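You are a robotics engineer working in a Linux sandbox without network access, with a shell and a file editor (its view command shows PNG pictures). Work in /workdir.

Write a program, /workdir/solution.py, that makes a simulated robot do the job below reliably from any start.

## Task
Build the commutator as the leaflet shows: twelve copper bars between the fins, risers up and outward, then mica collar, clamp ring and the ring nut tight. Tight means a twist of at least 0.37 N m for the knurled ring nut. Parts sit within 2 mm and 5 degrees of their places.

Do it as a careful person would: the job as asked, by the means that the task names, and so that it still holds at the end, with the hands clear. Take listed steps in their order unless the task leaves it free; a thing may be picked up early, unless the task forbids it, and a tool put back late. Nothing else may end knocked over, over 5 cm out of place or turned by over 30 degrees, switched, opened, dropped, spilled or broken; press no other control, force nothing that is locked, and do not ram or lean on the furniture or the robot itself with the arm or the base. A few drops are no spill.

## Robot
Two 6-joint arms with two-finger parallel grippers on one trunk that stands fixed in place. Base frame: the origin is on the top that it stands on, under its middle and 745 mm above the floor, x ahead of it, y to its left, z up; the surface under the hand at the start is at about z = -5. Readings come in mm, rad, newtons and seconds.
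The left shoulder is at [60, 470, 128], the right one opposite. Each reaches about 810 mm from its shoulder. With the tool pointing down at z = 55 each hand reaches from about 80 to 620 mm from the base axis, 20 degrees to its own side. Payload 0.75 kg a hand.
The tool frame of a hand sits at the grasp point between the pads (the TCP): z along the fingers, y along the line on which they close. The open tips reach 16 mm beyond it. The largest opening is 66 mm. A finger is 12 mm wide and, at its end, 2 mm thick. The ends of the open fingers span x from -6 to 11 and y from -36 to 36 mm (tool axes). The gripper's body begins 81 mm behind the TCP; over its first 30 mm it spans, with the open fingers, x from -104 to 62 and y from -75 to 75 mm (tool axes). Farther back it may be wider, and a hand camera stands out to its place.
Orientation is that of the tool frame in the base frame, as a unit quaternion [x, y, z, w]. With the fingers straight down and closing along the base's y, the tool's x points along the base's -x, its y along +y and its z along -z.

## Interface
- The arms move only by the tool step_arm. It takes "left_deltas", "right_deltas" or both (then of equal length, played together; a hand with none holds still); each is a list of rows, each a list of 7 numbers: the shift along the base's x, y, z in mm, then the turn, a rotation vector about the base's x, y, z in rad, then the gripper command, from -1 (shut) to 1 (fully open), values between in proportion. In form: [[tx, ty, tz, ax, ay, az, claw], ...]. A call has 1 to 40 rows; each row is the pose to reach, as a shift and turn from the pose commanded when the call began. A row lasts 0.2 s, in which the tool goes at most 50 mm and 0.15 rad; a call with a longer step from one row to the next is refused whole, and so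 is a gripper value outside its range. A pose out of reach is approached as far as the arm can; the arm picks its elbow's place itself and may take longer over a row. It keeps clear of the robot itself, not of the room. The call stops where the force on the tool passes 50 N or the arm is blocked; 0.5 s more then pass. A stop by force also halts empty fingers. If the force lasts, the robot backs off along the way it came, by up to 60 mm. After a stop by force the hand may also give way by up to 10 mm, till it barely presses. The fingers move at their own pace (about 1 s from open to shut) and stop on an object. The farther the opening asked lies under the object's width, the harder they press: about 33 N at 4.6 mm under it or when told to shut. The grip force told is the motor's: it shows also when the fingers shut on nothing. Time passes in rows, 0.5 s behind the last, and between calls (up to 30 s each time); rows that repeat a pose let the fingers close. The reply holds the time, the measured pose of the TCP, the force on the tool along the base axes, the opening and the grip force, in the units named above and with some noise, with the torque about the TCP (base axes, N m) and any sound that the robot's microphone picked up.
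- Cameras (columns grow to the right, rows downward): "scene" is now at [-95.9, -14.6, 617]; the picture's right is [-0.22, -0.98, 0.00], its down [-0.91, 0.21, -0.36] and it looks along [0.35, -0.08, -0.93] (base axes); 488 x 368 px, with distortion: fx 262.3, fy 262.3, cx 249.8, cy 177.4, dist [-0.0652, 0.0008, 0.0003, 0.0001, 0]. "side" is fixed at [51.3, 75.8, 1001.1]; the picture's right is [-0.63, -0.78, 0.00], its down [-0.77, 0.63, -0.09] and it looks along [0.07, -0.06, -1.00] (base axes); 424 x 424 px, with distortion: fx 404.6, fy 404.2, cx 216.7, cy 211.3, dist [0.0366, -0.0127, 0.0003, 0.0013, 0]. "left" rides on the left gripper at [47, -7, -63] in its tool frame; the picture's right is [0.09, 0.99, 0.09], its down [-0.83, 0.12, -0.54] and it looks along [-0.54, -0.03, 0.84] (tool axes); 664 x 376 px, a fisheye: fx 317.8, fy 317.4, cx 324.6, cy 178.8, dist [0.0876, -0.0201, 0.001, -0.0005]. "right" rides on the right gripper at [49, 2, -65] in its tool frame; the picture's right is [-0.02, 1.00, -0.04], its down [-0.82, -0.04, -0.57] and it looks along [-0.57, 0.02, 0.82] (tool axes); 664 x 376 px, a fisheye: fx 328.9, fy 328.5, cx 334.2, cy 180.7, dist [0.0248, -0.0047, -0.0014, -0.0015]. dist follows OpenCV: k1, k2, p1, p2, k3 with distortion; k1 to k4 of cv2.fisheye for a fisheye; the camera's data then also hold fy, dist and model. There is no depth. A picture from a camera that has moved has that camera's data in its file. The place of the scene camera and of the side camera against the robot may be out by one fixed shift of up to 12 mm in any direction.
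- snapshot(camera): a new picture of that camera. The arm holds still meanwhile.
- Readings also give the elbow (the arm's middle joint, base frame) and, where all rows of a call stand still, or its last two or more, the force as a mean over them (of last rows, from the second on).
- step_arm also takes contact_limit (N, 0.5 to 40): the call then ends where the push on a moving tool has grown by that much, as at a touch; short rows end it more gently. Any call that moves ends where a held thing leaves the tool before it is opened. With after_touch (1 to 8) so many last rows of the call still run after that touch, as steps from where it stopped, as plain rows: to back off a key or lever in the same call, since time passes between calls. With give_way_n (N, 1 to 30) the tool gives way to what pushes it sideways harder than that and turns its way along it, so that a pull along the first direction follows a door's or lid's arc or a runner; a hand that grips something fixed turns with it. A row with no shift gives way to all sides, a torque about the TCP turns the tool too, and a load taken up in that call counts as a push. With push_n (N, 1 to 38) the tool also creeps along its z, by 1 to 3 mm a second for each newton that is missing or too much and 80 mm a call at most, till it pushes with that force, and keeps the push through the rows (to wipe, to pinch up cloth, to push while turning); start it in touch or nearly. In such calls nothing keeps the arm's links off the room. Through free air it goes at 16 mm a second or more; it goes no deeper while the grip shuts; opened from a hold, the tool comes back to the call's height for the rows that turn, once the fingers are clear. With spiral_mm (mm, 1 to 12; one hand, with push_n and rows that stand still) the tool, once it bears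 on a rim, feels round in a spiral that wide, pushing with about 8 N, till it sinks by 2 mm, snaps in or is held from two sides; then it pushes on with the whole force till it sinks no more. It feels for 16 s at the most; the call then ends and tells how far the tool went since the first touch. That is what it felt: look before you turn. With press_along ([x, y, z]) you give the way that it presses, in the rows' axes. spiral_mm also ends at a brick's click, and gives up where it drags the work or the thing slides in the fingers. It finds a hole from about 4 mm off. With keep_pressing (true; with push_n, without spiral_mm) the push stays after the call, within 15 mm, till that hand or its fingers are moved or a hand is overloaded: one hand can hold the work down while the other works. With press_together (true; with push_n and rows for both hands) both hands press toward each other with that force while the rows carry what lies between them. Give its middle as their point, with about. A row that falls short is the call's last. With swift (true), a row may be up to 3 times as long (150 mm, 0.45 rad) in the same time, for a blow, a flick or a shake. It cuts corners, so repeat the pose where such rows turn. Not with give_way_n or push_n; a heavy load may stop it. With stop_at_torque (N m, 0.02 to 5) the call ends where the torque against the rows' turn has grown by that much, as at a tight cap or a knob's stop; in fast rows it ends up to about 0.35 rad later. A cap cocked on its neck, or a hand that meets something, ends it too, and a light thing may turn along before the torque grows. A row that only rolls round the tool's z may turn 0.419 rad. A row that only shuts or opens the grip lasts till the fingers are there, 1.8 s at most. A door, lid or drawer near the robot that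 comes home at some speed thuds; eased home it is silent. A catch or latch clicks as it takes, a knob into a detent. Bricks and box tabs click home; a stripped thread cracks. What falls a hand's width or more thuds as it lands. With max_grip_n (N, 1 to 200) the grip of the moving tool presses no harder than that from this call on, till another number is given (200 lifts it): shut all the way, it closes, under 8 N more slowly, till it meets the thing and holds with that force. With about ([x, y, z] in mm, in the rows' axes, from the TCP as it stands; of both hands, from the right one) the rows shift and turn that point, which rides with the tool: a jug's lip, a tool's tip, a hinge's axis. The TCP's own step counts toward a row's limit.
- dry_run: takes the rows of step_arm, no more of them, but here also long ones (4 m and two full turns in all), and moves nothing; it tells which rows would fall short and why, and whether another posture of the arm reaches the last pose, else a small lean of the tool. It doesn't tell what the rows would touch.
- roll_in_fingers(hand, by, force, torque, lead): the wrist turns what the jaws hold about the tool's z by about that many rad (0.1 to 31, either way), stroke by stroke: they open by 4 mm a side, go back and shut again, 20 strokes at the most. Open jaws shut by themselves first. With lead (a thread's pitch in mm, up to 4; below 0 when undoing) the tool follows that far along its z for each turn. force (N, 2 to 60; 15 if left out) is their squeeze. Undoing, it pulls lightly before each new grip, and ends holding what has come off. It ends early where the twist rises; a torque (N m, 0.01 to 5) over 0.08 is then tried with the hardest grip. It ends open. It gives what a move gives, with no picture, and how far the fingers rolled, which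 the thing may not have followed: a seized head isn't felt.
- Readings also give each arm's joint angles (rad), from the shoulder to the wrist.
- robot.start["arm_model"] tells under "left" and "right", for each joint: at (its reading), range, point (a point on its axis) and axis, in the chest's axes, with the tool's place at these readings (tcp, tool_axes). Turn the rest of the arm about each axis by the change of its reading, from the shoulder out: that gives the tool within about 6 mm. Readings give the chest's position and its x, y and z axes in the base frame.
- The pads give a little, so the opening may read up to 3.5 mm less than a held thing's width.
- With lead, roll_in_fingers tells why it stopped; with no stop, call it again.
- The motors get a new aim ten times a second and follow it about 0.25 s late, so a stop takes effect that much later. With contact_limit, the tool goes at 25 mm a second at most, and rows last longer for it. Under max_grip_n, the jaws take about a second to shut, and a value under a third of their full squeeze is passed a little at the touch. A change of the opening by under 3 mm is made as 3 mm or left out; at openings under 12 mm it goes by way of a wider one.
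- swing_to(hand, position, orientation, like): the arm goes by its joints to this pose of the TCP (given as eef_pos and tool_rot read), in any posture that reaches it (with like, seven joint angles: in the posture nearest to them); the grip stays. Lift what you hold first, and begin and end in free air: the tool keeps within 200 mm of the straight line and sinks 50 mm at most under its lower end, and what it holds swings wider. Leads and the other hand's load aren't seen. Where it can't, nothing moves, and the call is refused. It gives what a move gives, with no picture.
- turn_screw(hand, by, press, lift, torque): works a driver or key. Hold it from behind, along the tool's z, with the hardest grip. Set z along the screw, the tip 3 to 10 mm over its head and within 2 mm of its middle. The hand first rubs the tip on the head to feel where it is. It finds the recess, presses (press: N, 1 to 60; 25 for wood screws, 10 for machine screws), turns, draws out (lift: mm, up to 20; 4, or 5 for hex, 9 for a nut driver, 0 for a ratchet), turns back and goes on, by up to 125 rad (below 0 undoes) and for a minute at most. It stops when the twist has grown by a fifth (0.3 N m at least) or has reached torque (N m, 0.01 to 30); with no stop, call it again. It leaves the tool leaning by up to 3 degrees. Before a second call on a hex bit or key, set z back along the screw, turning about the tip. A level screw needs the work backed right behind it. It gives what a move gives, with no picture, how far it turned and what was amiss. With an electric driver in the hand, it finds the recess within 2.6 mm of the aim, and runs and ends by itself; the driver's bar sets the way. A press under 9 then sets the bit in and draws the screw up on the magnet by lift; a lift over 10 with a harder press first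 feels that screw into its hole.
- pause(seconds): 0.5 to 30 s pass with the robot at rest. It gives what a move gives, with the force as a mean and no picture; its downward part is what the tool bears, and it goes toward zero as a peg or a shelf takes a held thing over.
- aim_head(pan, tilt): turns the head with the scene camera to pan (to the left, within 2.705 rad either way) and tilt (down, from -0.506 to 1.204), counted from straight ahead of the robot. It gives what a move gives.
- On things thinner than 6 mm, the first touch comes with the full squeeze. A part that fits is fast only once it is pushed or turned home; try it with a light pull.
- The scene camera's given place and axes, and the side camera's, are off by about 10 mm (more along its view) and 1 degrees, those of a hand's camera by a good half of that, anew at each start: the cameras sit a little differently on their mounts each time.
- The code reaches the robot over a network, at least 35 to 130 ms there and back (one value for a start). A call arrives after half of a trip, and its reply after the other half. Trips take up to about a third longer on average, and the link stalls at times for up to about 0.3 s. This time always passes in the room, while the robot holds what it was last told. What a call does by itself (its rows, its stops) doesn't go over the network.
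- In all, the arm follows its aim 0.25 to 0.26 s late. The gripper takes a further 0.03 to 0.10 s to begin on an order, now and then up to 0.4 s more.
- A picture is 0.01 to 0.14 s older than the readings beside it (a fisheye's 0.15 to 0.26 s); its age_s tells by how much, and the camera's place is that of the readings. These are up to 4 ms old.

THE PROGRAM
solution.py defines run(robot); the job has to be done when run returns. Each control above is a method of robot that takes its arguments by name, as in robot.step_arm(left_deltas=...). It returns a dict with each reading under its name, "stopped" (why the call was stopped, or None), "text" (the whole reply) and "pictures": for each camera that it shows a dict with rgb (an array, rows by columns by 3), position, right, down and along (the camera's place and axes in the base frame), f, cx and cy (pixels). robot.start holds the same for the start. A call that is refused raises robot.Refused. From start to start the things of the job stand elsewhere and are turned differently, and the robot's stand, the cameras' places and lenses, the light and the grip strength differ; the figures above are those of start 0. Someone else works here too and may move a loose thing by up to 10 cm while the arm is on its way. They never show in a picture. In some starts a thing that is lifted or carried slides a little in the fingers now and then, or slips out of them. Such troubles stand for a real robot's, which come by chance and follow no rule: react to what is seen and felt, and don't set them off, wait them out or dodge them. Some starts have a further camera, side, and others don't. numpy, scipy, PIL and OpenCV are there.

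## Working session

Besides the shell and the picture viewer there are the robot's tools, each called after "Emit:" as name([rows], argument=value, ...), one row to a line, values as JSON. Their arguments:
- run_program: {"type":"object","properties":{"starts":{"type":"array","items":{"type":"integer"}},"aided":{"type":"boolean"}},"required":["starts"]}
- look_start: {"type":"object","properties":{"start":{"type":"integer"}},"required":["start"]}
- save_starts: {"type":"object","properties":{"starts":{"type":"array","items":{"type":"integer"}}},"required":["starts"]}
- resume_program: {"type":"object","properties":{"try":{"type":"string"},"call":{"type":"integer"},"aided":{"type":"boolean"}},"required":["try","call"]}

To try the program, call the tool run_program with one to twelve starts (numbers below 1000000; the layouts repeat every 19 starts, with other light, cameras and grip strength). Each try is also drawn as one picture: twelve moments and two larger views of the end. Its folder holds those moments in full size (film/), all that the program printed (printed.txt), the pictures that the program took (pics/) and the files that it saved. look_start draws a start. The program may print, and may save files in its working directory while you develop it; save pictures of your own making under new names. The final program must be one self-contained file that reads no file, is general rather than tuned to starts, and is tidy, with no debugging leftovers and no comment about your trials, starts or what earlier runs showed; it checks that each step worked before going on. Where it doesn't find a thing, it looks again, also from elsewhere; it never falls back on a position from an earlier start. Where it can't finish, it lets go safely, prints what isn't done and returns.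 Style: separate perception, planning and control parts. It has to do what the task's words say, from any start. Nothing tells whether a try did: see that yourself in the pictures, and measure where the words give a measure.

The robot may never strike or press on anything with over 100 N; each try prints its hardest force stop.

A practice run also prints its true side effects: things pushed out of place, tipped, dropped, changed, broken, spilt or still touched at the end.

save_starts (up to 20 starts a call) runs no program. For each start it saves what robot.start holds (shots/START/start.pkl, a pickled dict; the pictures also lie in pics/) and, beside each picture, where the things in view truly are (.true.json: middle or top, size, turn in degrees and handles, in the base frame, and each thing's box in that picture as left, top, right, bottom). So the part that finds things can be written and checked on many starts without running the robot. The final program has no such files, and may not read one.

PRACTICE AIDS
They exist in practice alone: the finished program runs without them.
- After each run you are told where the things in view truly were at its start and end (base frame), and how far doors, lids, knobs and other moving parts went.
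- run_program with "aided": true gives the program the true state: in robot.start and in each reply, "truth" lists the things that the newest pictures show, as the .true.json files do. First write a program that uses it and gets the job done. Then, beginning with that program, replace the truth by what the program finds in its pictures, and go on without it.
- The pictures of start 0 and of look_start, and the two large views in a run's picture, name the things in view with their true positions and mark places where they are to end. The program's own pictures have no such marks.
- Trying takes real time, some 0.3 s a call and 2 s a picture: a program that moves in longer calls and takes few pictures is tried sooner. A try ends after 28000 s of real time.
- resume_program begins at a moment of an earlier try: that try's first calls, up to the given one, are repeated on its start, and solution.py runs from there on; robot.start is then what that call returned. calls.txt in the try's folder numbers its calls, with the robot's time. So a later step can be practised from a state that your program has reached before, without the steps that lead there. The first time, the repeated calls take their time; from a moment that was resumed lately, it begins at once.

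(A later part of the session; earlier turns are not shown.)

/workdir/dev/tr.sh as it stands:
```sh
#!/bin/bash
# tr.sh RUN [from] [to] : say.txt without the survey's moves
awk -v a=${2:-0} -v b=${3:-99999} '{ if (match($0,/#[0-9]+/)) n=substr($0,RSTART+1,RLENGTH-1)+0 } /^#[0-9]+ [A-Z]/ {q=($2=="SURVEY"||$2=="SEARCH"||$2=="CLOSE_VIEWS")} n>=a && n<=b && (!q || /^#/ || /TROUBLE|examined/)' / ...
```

View /workdir/runs/032_start38015/film.png

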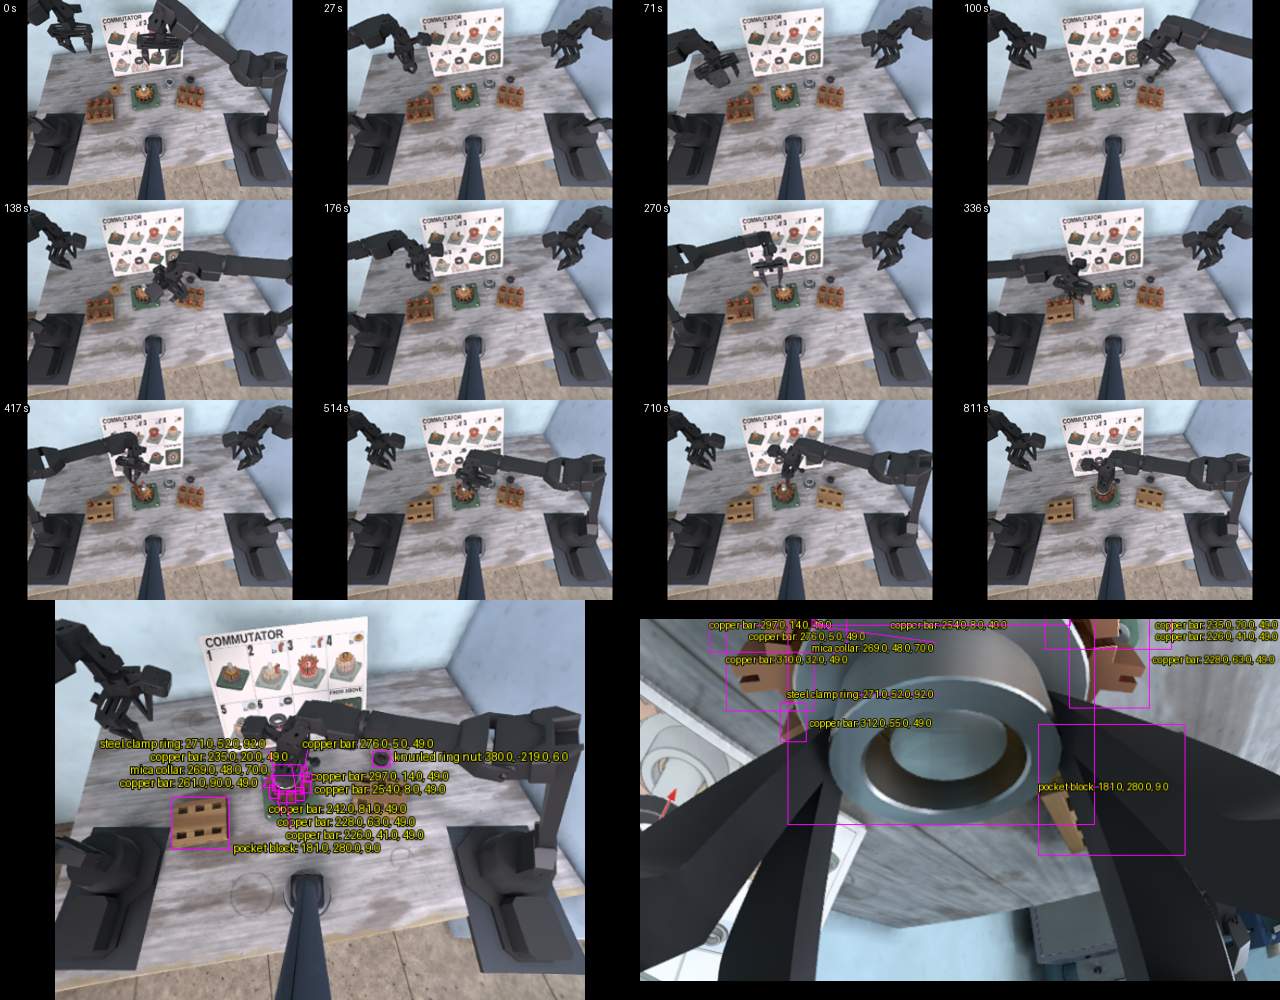

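```bash
cd /workdir && sed -n 20,94p src/a_geometry.py; dev/tr.sh 032_start38011 405 432
```

```text
X, Y, Z = np.eye(3)
DOWN = np.diag([-1.0, 1.0, -1.0, 1.0])


def pose(rotation=None, position=(0, 0, 0)):
    result = np.eye(4)
    if rotation is not None:
        result[:3, :3] = rotation
    result[:3, 3] = position
    return result


def shift(x=0.0, y=0.0, z=0.0):
    return pose(position=(x, y, z))


def rotation(vector):
    return cv2.Rodrigues(np.asarray(vector, float))[0]


def turn(axis, angle):
    return pose(rotation(axis * angle))


def rotation_vector(matrix):
    return Rotation.from_matrix(matrix[:3, :3]).as_rotvec()


def inverse(frame):
    return pose(frame[:3, :3].T, -frame[:3, :3].T @ frame[:3, 3])


def apply(frame, points):
    return np.asarray(points, float) @ frame[:3, :3].T + frame[:3, 3]


def moved(frame, twist):
    """The frame shifted by twist[:3] and turned about its own origin by twist[3:]."""
    return pose(rotation(twist[3:6]) @ frame[:3, :3], frame[:3, 3] + twist[:3])


def difference(goal, frame):
    """The twist that moves frame to goal."""
    return np.r_[goal[:3, 3] - frame[:3, 3], rotation_vector(goal[:3, :3] @ frame[:3, :3].T)]


def heading(frame):
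    return np.arctan2(frame[1, 0], frame[0, 0])


def lean(frame):
    return np.arccos(np.clip(frame[2, 2], -1, 1))


def upright(frame):
    return shift(*frame[:3, 3]) @ turn(Z, heading(frame))


def wrapped(angle, period=2 * np.pi):
    return (angle + period / 2) % period - period / 2


def length(vectors):
    return np.linalg.norm(vectors, axis=-1)


def unit(vectors):
    return vectors / np.maximum(length(vectors)[..., None], 1e-12)


def swing(axis, a, b):
    """The turn about the axis that takes a toward b."""
    return np.arctan2(axis @ np.cross(a, b), a @ b - (axis @ a) * (axis @ b))


 #405 grip [60.] gap 59.9 pad [209.9 -298.8 -0.4]
 #406 r move [220.4 -295. 30.8] left [0.2 0.1 0.5 0. -0.2 -0.] F [-1.0, 0.0, -4.5] gap 59.9 
#406 CHOOSE copper bar 
 plan right 13.11 [220.7 -320.6 -0.6 -16.8 54.8 17.1] lean 90 tilt 90 slant 0 width 49.1 64 roll 0.58 RESCUE
#406 TAKE 
 #407 r move [213.2 -297.2 44.6] left [0.7 0.1 0.5 0.1 0. -0.1] F [-0.2, 0.7, 2.5] gap 35.9 
 #408 find 386 score 0.65 sight 160 [222.1 -320.1 -0.8 -16.8 54.8 17.3] vs exp [1.4 0.6 0. -0.7 -0.2 -3.2]
 #409 r move [213.2 -296.8 25.1] left [0.8 -0.3 -0.4 0.2 0.1 0.] F [1.0, 0.0, 3.9] gap 63.8 
 #410 find 386 score 0.67 sight 179 [220.7 -320.5 0.4 -16.7 54.8 17.] vs exp [-0.9 -1.6 0.1 0.6 0.3 3.9]
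 #411 r move [213.7 -296.9 10.6] left [0.3 -0.1 -1. -0.1 0.2 0.1] F [-4.8, -4.2, 0.4] gap 63.8 T
 #412 grip [0] gap 47.9 pad [210.6 -297.2 0.4]
 #413 r move [213.5 -296.3 33.4] left [0.2 -0.1 -0.1 -0.1 -0. -0.4] F [-0.5, 0.5, -6.5] gap 47.9 
#413 SET_DOWN
 #414 r move [233. -296.5 31.3] left [-0.9 0.1 -0.6 -0. 0.3 0.2] F [1.8, 0.4, 3.1] gap 47.9 
#414 SEE_HELD
 #415 find 494 score 0.66 sight 209 [240.7 -320. 21.3 -15.8 55.1 16.] vs exp [-0.1 -0.4 0.2 -0.2 0.7 -0.6]
 #416 r move [233. -296.7 22.9] left [-0.1 -0.2 -0.2 -0.2 -0. 0.2] F [-0.4, 0.9, 3.0] gap 47.9 
 #417 r move [233. -296.7 3.9] left [-0.3 0.4 -7.2 0. 0.2 -0.2] F [-5.4, -7.9, 33.0] gap 47.9 T
#417 RELEASE 
 #419 grip [60.] gap 59.9 pad [229.8 -298.7 0.3]
 #420 r move [233.1 -297.5 33.2] left [0.3 -0.1 0.5 -0.2 0.2 -0.] F [0.9, 0.4, -5.0] gap 59.9 
#420 CHOOSE copper bar 
 plan right 14.19 [240.5 -320.3 0.5 -16.7 54.8 17.] lean 90 tilt 130 slant 42 width 15.9 24 roll -2.87 RESCUE
#420 TAKE 
 #424 step_arm ["right hand out of reach, approached as far as the arm can: row 15 (row 15: the arm would meet the robot's body; short by 4.0 mm and 0.0 rad)"]
TROUBLE a pose is out of reach
#424 FREE
#424 RELEASE 
 #426 grip [44.] gap 43.9 pad [227.2 -325.4 40.9]
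 #427 r move [225.9 -345.4 67.2] left [2.5 0.1 2. 0. -0.7 -0.6] F [-0.7, 1.4, -5.0] gap 43.9 
#427 CHOOSE copper bar 
 plan right 14.27 [240.5 -320.3 0.5 -16.7 54.8 17.] lean 90 tilt 130 slant 42 width 15.9 24 roll -2.88 RESCUE
#427 TAKE 
 #428 step_arm ["right hand out of reach, approached as far as the arm can: row 7 (row 7: the arm would meet the robot's body; short by 7.0 mm and 0.0 rad)"]
TROUBLE a pose is out of reach
#428 FREE
#428 RELEASE 
 #430 grip [44.] gap 43.9 pad [231.3 -336.4 42.8]
 #431 r move [230.1 -356.4 69.2] left [2.2 -0.4 1.9 -0.2 -0.3 -0.2] F [-0.1, 2.4, -5.1] gap 43.9 
#431 CHOOSE copper bar 
 plan right 14.61 [240.5 -320.3 0.5 -16.7 54.8 17.] lean 90 tilt 90 slant 30 width 49.1 64 roll 0.27 RESCUE
#431 TAKE 
```

```bash
cd /workdir && grep -n TROUBLE -B1 runs/032_start38011/say.txt | cut -c1-260; dev/tr.sh 032_start38011 565 640
```

```text
359-   #301 step_arm ['stopped in row 4 (right hand): the held thing left the tool; the commanded pose is now the measured one']
360:TROUBLE stopped in row 4 (right hand): the held thing left the tool; the commanded pose is now the measured one
--
485-   #424 step_arm ["right hand out of reach, approached as far as the arm can: row 15 (row 15: the arm would meet the robot's body; short by 4.0 mm and 0.0 rad)"]
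486:TROUBLE a pose is out of reach
--
494-   #428 step_arm ["right hand out of reach, approached as far as the arm can: row 7 (row 7: the arm would meet the robot's body; short by 7.0 mm and 0.0 rad)"]
495:TROUBLE a pose is out of reach
--
547-   #470 step_arm ['stopped in row 7 (right hand): the held thing left the tool; the commanded pose is now the measured one']
548:TROUBLE stopped in row 7 (right hand): the held thing left the tool; the commanded pose is now the measured one
--
658-   #580 step_arm ["right hand out of reach, approached as far as the arm can: row 4 (row 4: the arm would meet the robot's body; short by 3.0 mm and 0.017 rad)"]
659:TROUBLE a pose is out of reach
--
713-   #624 step_arm ['stops so far: 1, the hardest at 71 N', 'stopped in row 1 (right hand): the force on the tool passed its limit at 71 N (the readings are from after the stop); the commanded pose is now the measured one']
714:TROUBLE stopped in row 1 (right hand): the force on the tool passed its limit at 71 N (the readings are from after the stop); the commanded pose is now the measured one
 #565 r move [213.7 -296.8 25.8] left [-0.5 0.7 -0.3 -0. -0.1 0.1] F [3.8, 4.5, -2.0] gap 64.0 
 #566 find 386 score 0.62 sight 185 [220.9 -320.5 -0. -17.8 54.5 18.2] vs exp [0.5 -0.3 -0.2 -0.4 -0.4 -2.]
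 #567 r move [213.3 -297. 10.] left [-0.5 0.1 -0.6 0.1 -0. -0.1] F [1.7, 0.1, 3.4] gap 64.0 T
 #568 grip [0] gap 47.9 pad [210.1 -298.3 -1.]
 #569 r move [212.8 -297.3 32.1] left [0. -0.5 -0.4 -0. -0. 0.2] F [0.2, -0.4, -5.6] gap 47.9 
#569 SET_DOWN
 #570 r move [231.8 -296.7 30.6] left [1. -0.7 0.5 -0.1 -0.1 -0.1] F [1.8, 0.4, 2.6] gap 47.9 
#570 SEE_HELD
 #571 find 494 score 0.66 sight 208 [238.9 -319. 20.3 -18.4 54.3 18.7] vs exp [0. -0.3 0.2 0.4 -0.5 0.5]
 #572 r move [232.1 -296.8 22.2] left [-0. -0.2 -0.6 -0.1 0.1 0.] F [1.4, -0.4, 2.5] gap 47.9 
 #573 r move [232.1 -296.8 3.2] left [0. -0.6 -6.6 -0.1 0.3 -0.2] F [-5.7, -6.7, 33.6] gap 47.9 T
#573 RELEASE 
 #575 grip [60.] gap 59.9 pad [231.3 -297.6 -1.2]
 #576 r move [233. -296.4 31.9] left [-0.2 -0.5 0.1 -0. 0.1 -0.2] F [1.5, -0.2, -4.8] gap 59.9 
#576 CHOOSE copper bar 
 plan right 17.46 [240.1 -319.4 0.1 -17.8 54.5 18.2] lean 90 tilt 105 slant 21 width 15.9 31 roll 1.37 RESCUE
#576 TAKE 
 #578 r move [223.1 -328.1 42.2] left [-1.2 0.5 0.5 0.2 0.1 0.2] F [1.0, -0.8, 3.4] gap 35.9 
 #579 find 386 score 0.74 sight 154 [240.9 -319.5 -0.3 -17.9 54.4 18.2] vs exp [0.6 0.6 -0.3 0.4 -0.1 -2.7]
 #580 step_arm ["right hand out of reach, approached as far as the arm can: row 4 (row 4: the arm would meet the robot's body; short by 3.0 mm and 0.017 rad)"]
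TROUBLE a pose is out of reach
#580 FREE
#580 RELEASE 
 #582 grip [39.] gap 38.9 pad [226.3 -316.9 17.3]
 #583 r move [220.8 -330.9 46.8] left [4.2 0.8 0.6 0.1 -0.4 -0.4] F [0.1, 1.2, -5.4] gap 38.9 
#583 CHOOSE copper bar 
 plan right 17.0 [240.9 -319.5 -0.3 -17.9 54.4 18.2] lean 90 tilt 90 slant 42 width 49.1 64 roll 0.22 RESCUE
#583 TAKE 
 #585 r move [261.7 -286.7 31.1] left [0.4 1.2 2.1 0.2 0.3 -0.4] F [1.7, 0.6, 3.3] gap 35.9 
 #586 find 386 score 0.66 sight 165 [238.8 -320.4 -0.3 -17.7 54.5 17.9] vs exp [-2.2 -0.7 -0.2 0.3 0.4 3.5]
 #587 r move [248.7 -291.5 16.] left [0.1 0. 1. 0.2 0.1 -0.3] F [1.1, 1.5, 2.3] gap 63.8 
 #588 find 386 score 0.68 sight 197 [239.2 -320.2 -0. -17.9 54.4 17.9] vs exp [0.5 -0.1 0. 0.6 -0.1 -0.4]
 #589 r move [238.2 -294.8 5.3] left [-0.9 -0.2 0.2 0.5 0. -0.2] F [5.8, 2.6, -2.0] gap 63.8 T
 #590 grip [0] gap 47.9 pad [229.3 -297.1 -0.4]
 #591 r move [238.7 -294.1 27.3] left [-0.6 -0.5 0.8 -0. -0. -0.] F [0.4, 0.2, -6.2] gap 47.9 
#591 SET_DOWN
 #593 r move [232.5 -297.5 25.5] left [0.2 -0.2 -1. 0.2 -0. -0.3] F [1.2, 0.4, 2.7] gap 47.9 
#593 SEE_HELD
 #594 find 494 score 0.69 sight 233 [219.5 -319.5 20.6 11.9 56. -12.4] vs exp [-0.6 0.6 0.2 0.6 0.7 -0.]
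 #595 r move [232.7 -297.7 17.9] left [0.5 -0.5 0.2 -0.3 -0.2 0.] F [-5.1, -3.3, 2.3] gap 47.9 
 #596 r move [232.7 -297.7 -1.1] left [0.2 0. -6.1 -0.5 -0.5 0.] F [-1.8, -3.9, 17.5] gap 47.9 T
#596 RELEASE 
 #598 grip [60.] gap 59.9 pad [222.4 -295.9 -0.1]
 #599 r move [247.6 -301. 20.9] left [-0.1 -0.7 0.2 0.2 0.1 0.] F [-0.1, 1.0, -5.3] gap 59.9 
#599 CHOOSE copper bar 
 plan right 12.81 [219.7 -320. -0.7 11.7 56.1 -12.1] lean 89 tilt 90 slant 1 width 49.1 64 roll 1.03 RESCUE
#599 TAKE 
 #601 r move [224.5 -296.6 44.9] left [-0.1 1.3 -0.2 0. 0.1 0.2] F [0.2, -0.6, 3.9] gap 35.9 
 #602 find 386 score 0.68 sight 158 [222. -320. -0.7 11.1 56.2 -11.2] vs exp [2.2 0.6 0.4 -0.6 -0.9 -3.]
 #603 r move [225.4 -295.7 25.5] left [-0.7 -0.9 0.8 0. -0.1 -0.1] F [2.2, 0.1, 3.1] gap 63.8 
 #604 find 386 score 0.64 sight 180 [221.2 -320.4 -0.2 11.3 56.2 -11.3] vs exp [-0.5 -0.7 -0.5 -0.3 0.2 3.1]
 #605 r move [226.2 -296.3 10.] left [0.4 -1.4 0.5 -0.1 0. -0.1] F [-3.0, -1.1, 0.9] gap 63.8 T
 #606 r move [226.2 -296.3 10.] left [-0.1 -0.4 0.2 -0.1 -0.1 -0.1] F [3.0, 5.2, -3.0] gap 63.8 
 #607 grip [0] gap 47.9 pad [223.9 -296.9 -1.3]
 #608 r move [226.8 -297.4 31.7] left [-0.3 -0.2 0.1 0. 0.2 0.1] F [-0.1, -0.5, -5.5] gap 47.9 
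#608 SET_DOWN
 #609 r move [233. -296.4 30.2] left [0.6 1. 0.8 0.1 -0.1 0.4] F [1.6, -0.5, 2.2] gap 47.9 
#609 SEE_HELD
 #610 find 494 score 0.67 sight 214 [239.4 -320.9 20.3 -17.4 54.6 17.7] vs exp [0.5 -0.7 0.1 0. 0.5 -0.1]
 #611 r move [232.5 -296.6 21.3] left [-0.5 0.7 -0.4 0.1 -0.1 -0.2] F [0.8, 0.6, 2.7] gap 47.9 
 #612 r move [232.5 -296.6 2.3] left [-1. -0. -7. 0. 0. -0.1] F [-6.1, -9.6, 35.8] gap 47.9 T
#612 RELEASE 
 #614 grip [60.] gap 59.9 pad [231.2 -297.1 -1.6]
 #615 r move [233.8 -296. 31.5] left [-0.1 -0.6 0.2 -0.1 -0.1 0.2] F [0.5, -0.5, -5.2] gap 59.9 
#615 CHOOSE copper bar 
 plan right 16.92 [241.1 -320. 0.3 -18.3 54.3 18.7] lean 90 tilt 105 slant 21 width 15.9 31 roll 1.42 RESCUE
#615 TAKE 
 #617 r move [221.2 -319.5 42.5] left [1.1 -0.5 -1.1 0.2 -0. -0.2] F [-1.0, 2.5, 3.8] gap 35.9 
 #618 find 386 score 0.72 sight 147 [241. -320.7 1. -17.8 54.4 18.6] vs exp [-0.1 -0.7 -0.7 -1.4 0.1 -3.3]
 #619 r move [222.8 -313.8 24.4] left [0.9 -0.2 0.7 -0.1 0.1 0.5] F [0.0, -0.2, 2.4] gap 31.0 
 #620 find 386 score 0.61 sight 213 [240.7 -320.9 0.4 -18.3 54.3 18.8] vs exp [-0.5 0.4 -0.1 1.2 -0.2 2.7]
 #621 r move [226.3 -309.1 9.8] left [-0.8 0.3 -2.6 0.1 0.5 -0.] F [-12.4, -13.7, 21.9] gap 31.6 T
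 #622 r move [226.3 -309.1 9.8] left [-1. 0.5 -2.4 -0.4 0.1 0.1] F [-8.0, -15.3, 32.4] gap 31.6 
 #623 r move [226.3 -309.1 9.8] left [-0.9 0.5 -2.3 -0.2 0.1 0.3] F [-10.0, -21.9, 39.1] gap 31.4 
 #624 step_arm ['stops so far: 1, the hardest at 71 N', 'stopped in row 1 (right hand): the force on the tool passed its limit at 71 N (the readings are from after the st
TROUBLE stopped in row 1 (right hand): the force on the tool passed its limit at 71 N (the readings are from after the stop); the commanded pose is now the measured one
#624 FREE
#624 RELEASE 
 #625 step_arm ['stops so far: 1, the hardest at 71 N']
 #626 step_arm ['stops so far: 1, the hardest at 71 N']
 #626 grip [23.] gap 23.0 pad [224.4 -303.2 2.4]
 #627 step_arm ['stops so far: 1, the hardest at 71 N']
 #627 r move [220.2 -316.7 32.4] left [0.9 -0.6 1.2 0.2 -0.4 -0.1] F [-0.8, 1.1, -4.5] gap 23.0 
#627 CHOOSE copper bar 
 plan right 18.12 [240.7 -320.9 0.4 -18.3 54.3 18.8] lean 90 tilt 90 slant 1 width 49.1 64 roll 0.5 RESCUE
#627 TAKE 
 #628 step_arm ['stops so far: 1, the hardest at 71 N']
 #629 step_arm ['stops so far: 1, the hardest at 71 N']
 #629 r move [232.3 -297.5 45.5] left [0.7 2.9 0.4 0.1 0.1 0.5] F [1.1, 0.9, 3.3] gap 36.0 
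 #630 find 386 score 0.66 sight 160 [238. -320.7 -0.2 -17.7 54.5 18.1] vs exp [-2.6 -0.1 1. -0.2 0.6 1.1]
 #631 step_arm ['stops so far: 1, the hardest at 71 N']
 #631 r move [230.6 -297.1 25.8] left [0.2 0.8 -0.2 -0. 0. -0.2] F [2.0, 0.5, 3.7] gap 64.0 
 #632 find 386 score 0.60 sight 180 [238. -320.4 0.5 -17.8 54.5 18.1] vs exp [0.3 -0.7 0.3 0.1 0. -0.6]
 #633 step_arm ['stops so far: 1, the hardest at 71 N']
 #633 r move [230.4 -297. 10.6] left [0.2 0.8 0.2 0. -0.2 -0.1] F [1.3, 0.4, 3.7] gap 64.0 T
 #634 step_arm ['stops so far: 1, the hardest at 71 N']
 #634 grip [0] gap 47.9 pad [227.1 -298.9 -0.7]
 #635 step_arm ['stops so far: 1, the hardest at 71 N']
 #635 r move [230. -297.9 32.3] left [-1.1 -0.6 0.8 0.1 0.1 0.1] F [-0.1, 0.0, -5.7] gap 47.9 
#635 SET_DOWN
 #636 step_arm ['stops so far: 1, the hardest at 71 N']
 #636 r move [231.8 -296.8 30.2] left [-0.7 1. 0.1 0.1 0. 0.5] F [1.4, -0.9, 3.4] gap 47.9 
#636 SEE_HELD
 #637 find 494 score 0.68 sight 209 [239.8 -321.1 20.4 -17.3 54.6 17.7] vs exp [-0.6 -0.2 0.2 0.1 0. 0.2]
 #638 step_arm ['stops so far: 1, the hardest at 71 N']
 #638 r move [232.4 -296.8 22.1] left [-0.4 0.6 0.6 -0.2 0.1 0.4] F [0.2, -0.2, 1.8] gap 47.9 
 #639 step_arm ['stops so far: 1, the hardest at 71 N']
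 #639 r move [232.4 -296.8 3.1] left [-1. -0.1 -6.7 -0.1 -0.1 0.2] F [-4.3, -6.6, 33.4] gap 47.9 T
#639 RELEASE 
 #640 step_arm ['stops so far: 1, the hardest at 71 N']
```

```bash
cd /workdir && dev/tr.sh 032_start38011 295 800 | grep -E "plan |TROUBLE|HAND_OVER|INSERT_BAR|SEEK" | cut -c1-150; cat src/i_plan.py
```

```text
#300 INSERT_BAR 
TROUBLE stopped in row 4 (right hand): the held thing left the tool; the commanded pose is now the measured one
#304 SEEK copper bar
 plan right 12.03 [89.2 -211.2 18.1 -17.3 54.6 17.6] lean 90 tilt 90 slant 0 width 49.1 64 roll 1.22 RESCUE
 plan right 12.33 [241.2 -319.5 0.1 -17.3 54.6 17.7] lean 91 tilt 90 slant 1 width 49.1 64 roll 0.51 RESCUE
 plan right 13.41 [239.7 -320.1 0.1 -17.2 54.6 17.6] lean 91 tilt 90 slant 15 width 49.1 64 roll 0.35 RESCUE
 plan right 13.11 [220.7 -320.6 -0.6 -16.8 54.8 17.1] lean 90 tilt 90 slant 0 width 49.1 64 roll 0.58 RESCUE
 plan right 14.19 [240.5 -320.3 0.5 -16.7 54.8 17.] lean 90 tilt 130 slant 42 width 15.9 24 roll -2.87 RESCUE
TROUBLE a pose is out of reach
 plan right 14.27 [240.5 -320.3 0.5 -16.7 54.8 17.] lean 90 tilt 130 slant 42 width 15.9 24 roll -2.88 RESCUE
TROUBLE a pose is out of reach
 plan right 14.61 [240.5 -320.3 0.5 -16.7 54.8 17.] lean 90 tilt 90 slant 30 width 49.1 64 roll 0.27 RESCUE
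 plan right 13.68 [220.5 -319.7 -0.6 -17. 54.7 17.] lean 89 tilt 90 slant 15 width 49.1 64 roll 0.35 RESCUE
 plan right 4.98 [155.1 -272.3 -4.4 0. 0. -8.4] lean 0 tilt 15 slant 15 width 18.6 35 roll -0.19 -> [186.7 -61.3 13.4 0. 0. -121.5] 1.57 slack 170.0
TROUBLE stopped in row 7 (right hand): the held thing left the tool; the commanded pose is now the measured one
#473 SEEK copper bar
 plan right 16.45 [219.9 -319.6 -1.2 -16.9 54.7 16.4] lean 87 tilt 90 slant 30 width 49.1 64 roll 0.23 RESCUE
 plan right 20.16 [218.7 -321.4 -1. -17.4 54.6 17.1] lean 88 tilt 90 slant 15 width 49.1 64 roll 0.32 RESCUE
 plan right 19.46 [220.4 -320.7 -0.9 -17.5 54.5 17.6] lean 89 tilt 90 slant 1 width 49.1 64 roll 0.53 RESCUE
 plan right 17.46 [240.1 -319.4 0.1 -17.8 54.5 18.2] lean 90 tilt 105 slant 21 width 15.9 31 roll 1.37 RESCUE
TROUBLE a pose is out of reach
 plan right 17.0 [240.9 -319.5 -0.3 -17.9 54.4 18.2] lean 90 tilt 90 slant 42 width 49.1 64 roll 0.22 RESCUE
 plan right 12.81 [219.7 -320. -0.7 11.7 56.1 -12.1] lean 89 tilt 90 slant 1 width 49.1 64 roll 1.03 RESCUE
 plan right 16.92 [241.1 -320. 0.3 -18.3 54.3 18.7] lean 90 tilt 105 slant 21 width 15.9 31 roll 1.42 RESCUE
TROUBLE stopped in row 1 (right hand): the force on the tool passed its limit at 71 N (the readings are from after the stop); the commanded pose is no
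 plan right 18.12 [240.7 -320.9 0.4 -18.3 54.3 18.8] lean 90 tilt 90 slant 1 width 49.1 64 roll 0.5 RESCUE
 plan right 18.5 [240.9 -320. 0.1 -17.8 54.5 18.1] lean 90 tilt 105 slant 21 width 15.9 31 roll -1.72 RESCUE
#654 HAND_OVER
 plan right 6.75 [340.7 0.5 -10.3 0. 0. 90.] lean 0 tilt 0 slant 0 width 18.6 35 roll -2.08 -> [246.8 -46.9 13.4 0. 0. -31.5] 0.15 slack 120.0
#692 INSERT_BAR 
#711 SEEK copper bar
 plan right 10.98 [155.8 -272.9 -4.2 0. 0. -7.8] lean 0 tilt 15 slant 15 width 18.6 35 roll -0.2 -> [186.7 -61.3 13.4 0. 0. -121.5] 1.57 slack 170.0
#768 INSERT_BAR 
 plan right 5.78 [296.1 -151.1 -9.9 0. 0. -0.] lean 0 tilt 0 slant 0 width 31.9 48 roll 0.17 -> [209.6 -24.1 47.3 0. 0. 66.] 0.12 slack 112.0
# ======================================================================================
# Planning: grips, and which arm takes what where
# ======================================================================================


def width(kind, scale):
    """Across the usual grip. A bar is held between its step and its riser's end."""
    return scale * (Bar.RISER - Bar.STEP if kind is Bar else 2 * kind.NECK)


def pinch(x, z, facing, tilt):
    """The tool in a part's frame, with the pads at (x, 0, z). At a facing of 0 degrees they close along y."""
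    return shift(x, 0, z) @ turn(Z, facing * DEG) @ turn(Y, tilt * DEG) @ DOWN @ shift(*-Fingers.PAD)


def grips(kind, scale, tilt):
    """The grips in which a part can be fitted."""
    if kind is Bar:
        clear_of_step = scale * Bar.HEIGHT - 4.5 + 5 * abs(np.sin(tilt * DEG))
        return [pinch(scale * (Bar.STEP + Bar.RISER) / 2, clear_of_step, facing, tilt) for facing in (-90, 90)]
    return [pinch(0, scale * kind.HEIGHT - (4 if kind is Nut else 8), 0, tilt)]


def holds(kind, scale):
    """(width, grip) for all the ways to pick up a part that has fallen over."""
    found = [(width(kind, scale), grip) for tilt in range(-45, 46, 15) for grip in grips(kind, scale, tilt)]
    if kind is not Bar:
        wall, middle = scale * (kind.RADIUS - kind.BORE), scale * (kind.RADIUS + kind.BORE) / 2
        return found + [(wall, pinch(middle, 4, facing, tilt)) for facing in (-90, 90) for tilt in (160, 180, 200)]
    across, deep, long = 2 * scale * Bar.HALF_WIDTH, 1 - scale * Bar.INNER, scale * Bar.HEIGHT
    found += [(long, shift(-3, 0, long / 2) @ turn(X, np.pi / 2) @ pinch(0, 0, 0, tilt)) for tilt in range(0, 360, 15)]
    for facing, side, tilt in itertools.product((0, 180), (-1, 1), (20, 45, 65, 85, 105, 130, 160)):
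        found += [(across, pinch(-2, z, facing, side * tilt)) for z in (12, 22, long - 7)]
        if tilt > 80:
            found += [(deep, pinch(1 - deep / 2, z, facing + 90, side * tilt) @ shift(z=-2)) for z in (12, 22)]
    return found


def spins(kind):
    """The turns that make no difference to this kind of part."""
    return [turn(Z, angle) for angle in np.arange(1 if kind is Bar else 16) * np.pi / 8]


def slant(tool):
    """How far the tool is from pointing down."""
    return lean(tool @ DOWN)


class Plan:
    """The arm takes the part, turned by spin, with the grip, and brings it to the seat if there is one.

    A part that is held from above can be stood upright; one that is held from below can be handed over.
    """

    def __init__(self, arm, part, spin, grip, wide, spare=16.0):
        self.arm, self.part, self.spin, self.grip = arm, part, spin, grip
        self.width, self.opening = wide, min(wide + spare, Fingers.OPEN)
        self.seat, self.cost = None, 0.0
        self.pinched, self.leaning = apply(grip, Fingers.PAD), slant(grip) > 20 * DEG
        high = self.pinched[2] > part.kind.middle()[2]
        self.from_above, self.from_below = high and slant(grip) < 55 * DEG, not high and slant(grip) > 95 * DEG

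    @property
    def pick(self):
        return self.part.place @ self.spin @ self.grip

    def close_at(self, tool):
        """Notes the grip that comes of closing the fingers at this pose, which centres the part between them."""
        grip = inverse(self.part.place @ self.spin) @ tool
        self.grip = grip @ shift(y=apply(inverse(grip), self.pinched)[1])


def cheapest(plans):
    return min(plans, key=lambda plan: plan.cost)


class Planner:
    EASY, DETOUR, AWKWARD, IMPOSSIBLE = 4.0, 11.0, 15.0, 1e4
    MAST, BERTH, BASE = 30.0, 180.0, 100.0
    FAR_SIDE, OUTER_SIDE = 440.0, 525.0
    ELBOW_ROOM = 40.0
    TOURS = (((350, 370, 90, 15), (290, 220, 45, 0), (290, 280, -90, 0), (260, 190, -90, 15), (290, 160, -45, 0),
              (290, 70, 90, 0), (230, 160, 90, 15), (110, 190, 135, 15), (110, 160, 220, 0)),
             ((260, 310, 90, 15), (230, 250, 90, 15), (110, 160, 180, 0), (170, 250, 45, 15), (140, 130, -45, 15),
              (290, 70, -45, 0), (350, 100, -90, 15), (290, 280, -45, 0), (320, 220, 0, 0)))

    def __init__(self, arms, head):
        self.arms, self.mast = arms, unit(np.array(head))
        self.tried = np.zeros((0, 4, 4))

    def nearest(self, point):
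        return min(self.arms, key=lambda arm: length(point - arm.linkage.shoulder))

    def between_bases(self, points):
        return all(length(points[:, :2] - arm.linkage.shoulder[:2]).min() > self.BASE
                   and (points[:, 1] * arm.outward).max() < self.OUTER_SIDE for arm in self.arms)

    def strain(self, arm, tool, opening, scene=None, without=None, rise=70.0):
        """How awkward a pose is, with a rise from there: near the arm's limits, or close to the things round it.

        The room is only known to be free over the robot's own stand, so the elbow keeps within that.
        """
        joints, raised = arm.joints_for(tool), shift(z=rise) @ tool
        slack = min(arm.linkage.slack(tool), arm.linkage.slack(raised))
        spare = np.minimum(joints - arm.linkage.limits[:, 0], arm.linkage.limits[:, 1] - joints).min()
        if slack < 6 or spare < 0.15:
            return self.IMPOSSIBLE
        hand = apply(tool, Fingers.bulk(opening))
        ground, gaps = scene.clearances(hand, without) if scene else (np.inf, np.zeros(0))
        if ground < -4 or gaps.min(initial=0) < 0:
            return self.IMPOSSIBLE
        from_mast = length(np.cross(hand, self.mast)).min() - self.MAST
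        elbow_room = self.ELBOW_ROOM - arm.linkage.overhang(arm.joints_for(raised))
        margins = np.r_[slack / 30, spare / 0.4, from_mast / 25, elbow_room / 30, ground / 6, gaps / 6]
        return (5 * (np.minimum(margins - 1, 0) ** 2).sum() + (max(hand[:, 0].max() - self.FAR_SIDE, 0) / 100) ** 2
                + 0.02 * joints[5] ** 2)

    # ------------------------------------------------------------------------------ where to look from

    @staticmethod
    def lookout(arm, x, y, yaw=90, tilt=0):
        """A high pose on the arm's own side; at a yaw of 90 degrees its camera looks toward the other side."""
        return shift(x, y * arm.outward, 200) @ turn(Z, -arm.outward * yaw * DEG) @ DOWN @ turn(Y, tilt * DEG)

    def parking(self, arm):
        return self.lookout(arm, 340, 370)

    def survey(self, arm, count):
        """Poses from which the hand's camera sees the arm's half of the table; others each second time."""
        return [self.lookout(arm, *stop) for stop in self.TOURS[count % 2]]

    @staticmethod
    def facing(arm, point):
        """A level frame at the point whose x leads away from the arm's shoulder."""
        way = point - arm.linkage.shoulder
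        return shift(*point) @ turn(Z, np.arctan2(way[1], way[0]))

    def hub_views(self, arm, hub):
        over = self.facing(arm, hub[:3, 3] + 120 * Z) @ turn(Y, -18 * DEG)
        return [over @ turn(X, side * DEG) @ turn(Z, roll * DEG) @ shift(-15) @ DOWN
                for roll, side in ((0, 0), (-100, 15), (100, -15))]

    def close_views(self, arm, point, scene):
        """Up to four poses from which the hand's camera sees a point from different sides."""
        aim, options = apply(arm.mount, [0, -30, 200]), []
        for tilt, height, roll in itertools.product((0, 20, 40), (0, 30), range(-135, 136, 15)):
            attitude = turn(Y, -tilt * DEG) @ turn(Z, roll * DEG) @ DOWN
            view = self.facing(arm, point + height * Z) @ attitude @ shift(*-aim)
            hand = apply(view, Fingers.bulk(Fingers.OPEN))
            if (hand[:, 0].max() < self.FAR_SIDE + 30 and self.between_bases(hand)
                    and self.strain(arm, view, Fingers.OPEN, scene, rise=0) < self.EASY):
                options.append((-tilt - height / 3, view))
        return sorted((view for _, view in distinct(options, 100, arm.mount[:3, 3])[:4]),
                      key=lambda view: arm.joints_for(view)[5])

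    # ------------------------------------------------------------------------------ what to do next

    def priced(self, plan, scene, extra):
        """A pick that has been tried before, and is still called for, costs more."""
        repeats = np.all(np.abs(self.tried - plan.pick) < [0.15, 0.15, 0.15, 6], axis=(1, 2)).sum()
        plan.cost = extra + 6 * repeats + self.strain(plan.arm, plan.pick, plan.opening, scene, plan.part)
        return plan

    def note(self, plan):
        self.tried = np.concatenate([self.tried, [plan.pick]])

    def choose(self, scene, kind, busy):
        """The next plan for a kind of part.

        One that has fallen goes first, unless the others are in its way; so does one that needs a leaning grip.
        """
        rescues = [self.rescue(scene, part) for part in scene.parts(kind) if part.fallen]
        standing = [part for part in scene.parts(kind) if not part.fallen]
        if rescues and (cheapest(rescues).cost < self.AWKWARD or not standing):
            return cheapest(rescues)

        def rank(plan):
            return scene.in_rack(plan.part), plan.cost + 20 * (plan.arm is not busy) - 3 * plan.leaning

        best = min(self.pairing(scene, kind, standing), key=rank)
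        if best.cost < self.AWKWARD:
            return best
        rescue = self.rescue(scene, best.part)
        return best if best.cost < rescue.cost + self.DETOUR else rescue

    def put(self, scene, plan, seat):
        """The strain and the part's pose for the easiest way to bring it to a seat.

        Fingers that lean far over a fitted bar would come to rest on it before their own part is down.
        """
        options = []
        for place in (seat @ spin for spin in spins(plan.part.kind)):
            tool = place @ plan.grip
            over = apply(tool, Fingers.PAD - 40 * Z)[:2]
            rests = plan.leaning and any(length(part.place[:2, 3] - over) < 15 for part in scene.fitted)
            options.append((self.strain(plan.arm, tool, plan.opening) + 8 * rests, place))
        return min(options, key=lambda option: option[0])

    def pairing(self, scene, kind, parts):
        """A plan for each of the parts, such that all of them together are as easy as can be."""
        seats, wide, options = scene.seats(kind), width(kind, scene.scale), {}
        ways = [((tilt / 25) ** 2, grip) for tilt in (0, -15, 15, -30, 30) for grip in grips(kind, scene.scale, tilt)]
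        for arm, (cost, grip) in itertools.product(self.arms, ways):
            picks = [cheapest(self.priced(Plan(arm, part, spin, grip, wide), scene, cost) for spin in spins(kind))
                     for part in parts]
            puts = [self.put(scene, picks[0], seat) for seat in seats]
            for (i, pick), (j, (strain, seat)) in itertools.product(enumerate(picks), enumerate(puts)):
                plan, start = copy.copy(pick), pick.part.middle
                plan.seat = seat
                plan.cost += strain + (length(seat[:3, 3] - start) + length(start - arm.linkage.shoulder)) / 100
                options[i, j] = cheapest([plan, options.get((i, j), plan)])
        costs = [[options[i, j].cost for j in range(len(seats))] for i in range(len(parts))]
        return [options[pair] for pair in zip(*linear_sum_assignment(costs))]

    def rescue(self, scene, part):
        """The easiest way to pick up a part that has fallen over, if only to lay it down in a better place."""
        plans = []
        for arm, (wide, grip), spin, spare in itertools.product(self.arms, holds(part.kind, scene.scale),
                                                                spins(part.kind), (15, 8)):
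            plan = Plan(arm, part, spin, grip, wide, spare)
            plan.cost = self.IMPOSSIBLE
            if slant(plan.pick) < 55 * DEG:
                far = length(part.middle - arm.linkage.shoulder)
                self.priced(plan, scene, (slant(plan.pick) / (22 * DEG)) ** 2 + (15 - spare) / 4 + far / 400)
            if plan.cost < self.IMPOSSIBLE and not plan.from_above:
                plan.cost += self.handover(scene, plan).cost if plan.from_below else self.DETOUR
            plans.append(plan)
        return cheapest(plans)

    def handover(self, scene, plan):
        """The other arm's plan to take over the part in the air, where both hands lean toward each other alike."""
        kind, taker = plan.part.kind, next(arm for arm in self.arms if arm is not plan.arm)
        options = []
        for grip in grips(kind, scene.scale, 0):
            across = unit(plan.grip[:3, 2] - grip[:3, 2])
            down = grip[:3, 2] if kind is Bar else -grip[:3, 0]
            attitude = Rotation.align_vectors([taker.outward * Y, -Z], [across, down], [100, 1])[0].as_matrix()
            part = Part(kind, pose(attitude, [280, 0, scene.table + 250]) @ shift(*-kind.middle()))
            options.append(self.priced(Plan(taker, part, np.eye(4), grip, width(kind, scene.scale)), None,
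                                       self.strain(plan.arm, part.place @ plan.grip, plan.opening)))
        return cheapest(options)

    def clearing(self, scene, plan):
        """Where to set a held part down: on free table near the hub, and upright if its grip allows it.

        The whole hand keeps short of the table's far side, where the leaflet stands.
        """
        attitude = np.eye(4) if plan.from_above else pose((plan.part.place @ plan.spin)[:3, :3])
        resting = shift(z=-apply(attitude, scene.shapes[plan.part.kind].points)[:, 2].min()) @ attitude
        spots, obstacles = grid((X, 100, 20), (Y, 400, 20)) + [240, 0, scene.table], scene.obstacles()
        room = (length(spots[:, None, :2] - obstacles[:, :2]) - obstacles[:, 2]).min(1)
        costs = (np.minimum(room - 55, 0) / 6) ** 2 + length(spots - scene.hub[:3, 3]) / 100
        costs += (np.maximum(spots[:, 0] + Fingers.BODY_RADIUS - self.FAR_SIDE, 0) / 15) ** 2
        for base in [np.zeros(2)] + [arm.linkage.shoulder[:2] for arm in self.arms]:
            costs += (np.minimum(length(spots[:, :2] - base) - self.BERTH, 0) / 20) ** 2
        for arm in (plan.arm, self.nearest(scene.hub[:3, 3])):
            costs += [(min(arm.linkage.slack(shift(*spot + 130 * Z) @ DOWN) - 35, 0) / 5) ** 2 for spot in spots]
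        options = []
        for k, yaw in itertools.product(costs.argsort()[:20], range(0, 360, 30)):
            place = shift(*spots[k]) @ turn(Z, yaw * DEG) @ resting
            options.append((costs[k] + self.strain(plan.arm, place @ plan.grip, plan.opening, scene), place))
        return min(options, key=lambda option: option[0])[1]

    def route(self, start, goal, obstacles, hang, radius):
        """Waypoints up, across and down. hang and radius: the room that the hand's load needs under the tool."""
        ends = np.array([start[:2, 3], goal[:2, 3]])
        wide = ends * np.maximum(self.BERTH / length(ends), 1)[:, None]
        corners = [ends[0], *wide, ends[1]]
        track = np.vstack([np.linspace(a, b, 30) for a, b in zip(corners, corners[1:])])
        aside = (length(track[:, None] - obstacles[:, :2]) - obstacles[:, 2]).min(0)
        tilt = max(slant(start), slant(goal))
        droop = Fingers.BODY_RADIUS * np.sin(tilt) - Fingers.BODY_BACK * np.cos(tilt)
        clear = max(obstacles[aside < radius, 3].max(initial=0) + hang,
                    obstacles[aside < 1.5 * Fingers.BODY_RADIUS, 3].max(initial=0) + droop + 10)
        points = [pose(frame[:3, :3], [*corner, max(clear, frame[2, 3])])
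                  for frame, corner in zip((start, start, goal, goal), corners)]
        points = [start, *points, goal]
        return [b for a, b in zip(points, points[1:]) if length(difference(a, b)) > 0.01] or [goal]
```

```bash
cd /workdir && cat src/h_arm_model.py; cat dev/plans.py; cat tmp/t6.py; cat tmp/all.sh
```

```text
# ======================================================================================
# Planning: the arms' kinematics
# ======================================================================================


class Linkage:
    """A six-joint arm with a spherical wrist, built from the robot's own arm model.

    The last joint is counted about the tool's z for both arms.
    """

    JOINTS = [0, 1, 3, 4, 5, 6]

    def __init__(self, model, chest):
        self.rest = np.array(model["at"])[self.JOINTS]
        self.limits = np.array(model["range"])[self.JOINTS]
        self.points = apply(chest, model["point"])[self.JOINTS]
        self.axes = unit(np.array(model["axis"])[self.JOINTS] @ chest[:3, :3].T)
        self.tool = chest @ pose(Rotation.from_matrix(np.transpose(model["tool_axes"])).as_matrix(), model["tcp"])
        if self.axes[5] @ self.tool[:3, 2] < 0:
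            self.axes[5], self.rest[5], self.limits[5] = -self.axes[5], -self.rest[5], -self.limits[5, ::-1]
        self.shoulder, elbow, wrist = self.points[[1, 2, 4]]
        self.upper, self.fore = elbow - self.shoulder, wrist - elbow
        self.wrist = apply(inverse(self.tool), wrist)

    def chain(self, joints):
        """The tool's pose, and a point and the axis of each joint."""
        frame, points, axes = np.eye(4), [], []
        for point, axis, angle in zip(self.points, self.axes, joints - self.rest):
            points.append(apply(frame, point))
            axes.append(frame[:3, :3] @ axis)
            spin = rotation(axis * angle)
            frame = frame @ pose(spin, point - spin @ point)
        return frame @ self.tool, np.array(points), np.array(axes)

    def forward(self, joints):
        return self.chain(joints)[0]

    def slack(self, tool):
        """By how much the arm is short of being stretched at this pose."""
        return length(self.upper) + length(self.fore) - length(apply(tool, self.wrist) - self.shoulder)

    def overhang(self, joints):
        """How far the elbow stands out sideways beyond the shoulder, away from the robot's middle."""
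        return (self.chain(joints)[1][2] - self.shoulder)[1] * np.sign(self.shoulder[1])

    def solve(self, tool):
        """Joint angles for a pose, elbow up and wrist bent as at rest. The limits are not checked."""
        a, turns = self.axes, np.zeros(6)
        way = apply(tool, self.wrist) - self.shoulder
        turns[0] = swing(a[0], self.upper + self.fore, way)
        upper, fore = length(self.upper), length(self.fore)
        bend = (way @ way - upper ** 2 - fore ** 2) / (2 * upper * fore)
        at_rest = swing(a[2], self.upper, self.fore)
        turns[2] = np.sign(at_rest) * np.arccos(np.clip(bend, -1, 1)) - at_rest
        frame = rotation(a[0] * turns[0])
        turns[1] = swing(a[1], self.upper + rotation(a[2] * turns[2]) @ self.fore, frame.T @ way)
        frame = frame @ rotation(a[1] * turns[1]) @ rotation(a[2] * turns[2])
        wrist = frame.T @ tool[:3, :3] @ self.tool[:3, :3].T
        at_rest = swing(a[4], a[3], a[5])
        turns[4] = np.sign(at_rest) * np.arccos(np.clip(a[3] @ wrist @ a[5], -1, 1)) - at_rest
        turns[3] = swing(a[3], rotation(a[4] * turns[4]) @ a[5], wrist @ a[5])
        turns[5] = swing(a[5], a[4], rotation(a[4] * -turns[4]) @ rotation(a[3] * -turns[3]) @ wrist @ a[4])
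        return wrapped(self.rest + turns)

    def line(self, start, end, step, turn_step):
        """Joint angles along a straight line of the tool, rolling it within the wrist's range."""
        first, last = self.forward(start), self.forward(end)
        tilt = np.cross(first[:3, 2], last[:3, 2])
        tilt = unit(tilt) * np.arctan2(length(tilt), first[:3, 2] @ last[:3, 2])
        way = np.r_[last[:3, 3] - first[:3, 3], tilt]
        spin = length(tilt) + np.abs(end - start)[[0, 3, 5]].sum()
        count = int(1.5 * max(length(way[:3]) / step, spin / turn_step)) + 1
        times = np.arange(1, count) / count
        path = [start]
        for share in times ** 2 * (3 - 2 * times):
            path.append(np.clip(self.solve(moved(first, way * share)), *(self.limits + [0.1, -0.1]).T))
            path[-1][5] = start[5] + (end[5] - start[5]) * share
        path.append(end)
        tools = [self.forward(joints) for joints in path]
        splits = [int(length(difference(a, b)[3:]) / turn_step) for a, b in zip(tools, tools[1:])]
        return [joints for a, b, split in zip(path, path[1:], splits) for joints in np.linspace(a, b, split + 2)[1:]]


# plans.py runs... : the planner's choices on the recorded scenes
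import sys,re; exec(open('/workdir/dev/lib.py').read())
KN={k.NAME:k for k in KINDS}
def fromfr(s):
    v=[float(x) for x in s.split()]; return shift(*v[:3])@turn(Z,v[5]*DEG)
def scene_of(run):
    d=sorted(glob.glob('/workdir/runs/%s*'%run))[0]; st=pickle.load(open('/workdir/shots/%s/start.pkl'%(int(d.split('start')[-1])%19),'rb'))
    class Rb: start=st
    arms=[Arm(Rb,s) for s in('left','right')]
    t=open(d+'/say.txt').read(); a,b=t.split('SEARCH',1)
    m=re.findall(r'cal True \[(.*?)\] ([\d.]+) \[array\(\[(.*?)\]\), array\(\[(.*?)\]\)',a)[-1]
    sc=Scene(fromfr(m[0]),float(m[1]))
    for arm,o in zip(arms,m[2:]): arm.offsets=np.array(eval(o))*DEG; arm.mount=inverse(arm.reading)@View(st['pictures'][arm.side]).given
    for l in b.split('\n')[1:]:
        m=re.match(r'\s+([a-z ]+) \[(.*?)\] [\d.]+',l)
        if not m: break
        if sc.lacks(KN[m[1]]): sc.loose.append(Part(KN[m[1]],fromfr(m[2])))
    sc.note_racks()
    return sc,Planner(arms,st['pictures']['scene']['position'])
if __name__=='__main__':
  for run in sys.argv[1:]:
    sc,P=scene_of(run); arm=P.arms[0]; out=[]; g=[]
    for kind in [Bar]*12+[Collar,ClampRing,Nut]:
        p=P.choose(sc,kind,arm); arm=p.arm; g.append(sc.clearances(apply(p.pick,Fingers.bulk(p.opening)),p.part)[0]); assert kind is not Bar or sc.in_rack(p.part)
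        out.append('%s%.0f/%d'%(arm.side[0],p.cost,round(slant(p.grip)/DEG))); sc.loose.remove(p.part); sc.fitted.append(Part(kind,p.seat)); P.note(p)
    print(run[9:],*out,'gaps %.0f'%min(g[:12]),np.round(g[12:]),flush=True)
__name__='x'; exec(open('tmp/lf2.py').read()); exec(open('dev/plans.py').read())
for run in sys.argv[1:]:
    sc,P=scene_of(run); L=int(run.split('start')[1])%19; arm=P.arms[0]; out=[]; o2=[]
    for i,kind in enumerate([Bar]*12+[Collar,ClampRing,Nut]):
        p=P.choose(sc,kind,arm); arm=p.arm; sc.loose.remove(p.part)
        t=round(slant(p.grip)/DEG)
        if t>20 or p.cost>8 or p.seat is None: out.append('%d:%s%.0f/%d'%(i,arm.side[0],p.cost,t))
        if i in(0,7,13):
            pl=P.clearing(sc,p); ob=sc.obstacles(); room=(length(pl[:2,3]-ob[:,:2])-ob[:,2]).min()
            o2.append('%s(%d,%d) r%d s%.1f'%(arm.side[0],*pl[:2,3],room,P.strain(arm,pl@p.grip,p.opening,sc))+(' lf%d'%board(L,sc.table).clearance(apply(pl@p.grip,Fingers.bulk(40))).min() if L in LF else ''))
        sc.fitted.append(Part(kind,p.seat)); P.note(p)
    print('L%d'%L,*out,'|',' '.join(o2),flush=True)
python $1 030_start2016 028_start{114,115,117,118,119,120,121,122} > tmp/b.txt & python $1 028_start123 029_start20{05,06,07,08,09,10,11,12} 028_start113 > tmp/c.txt; wait; cat tmp/b.txt tmp/c.txt
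```

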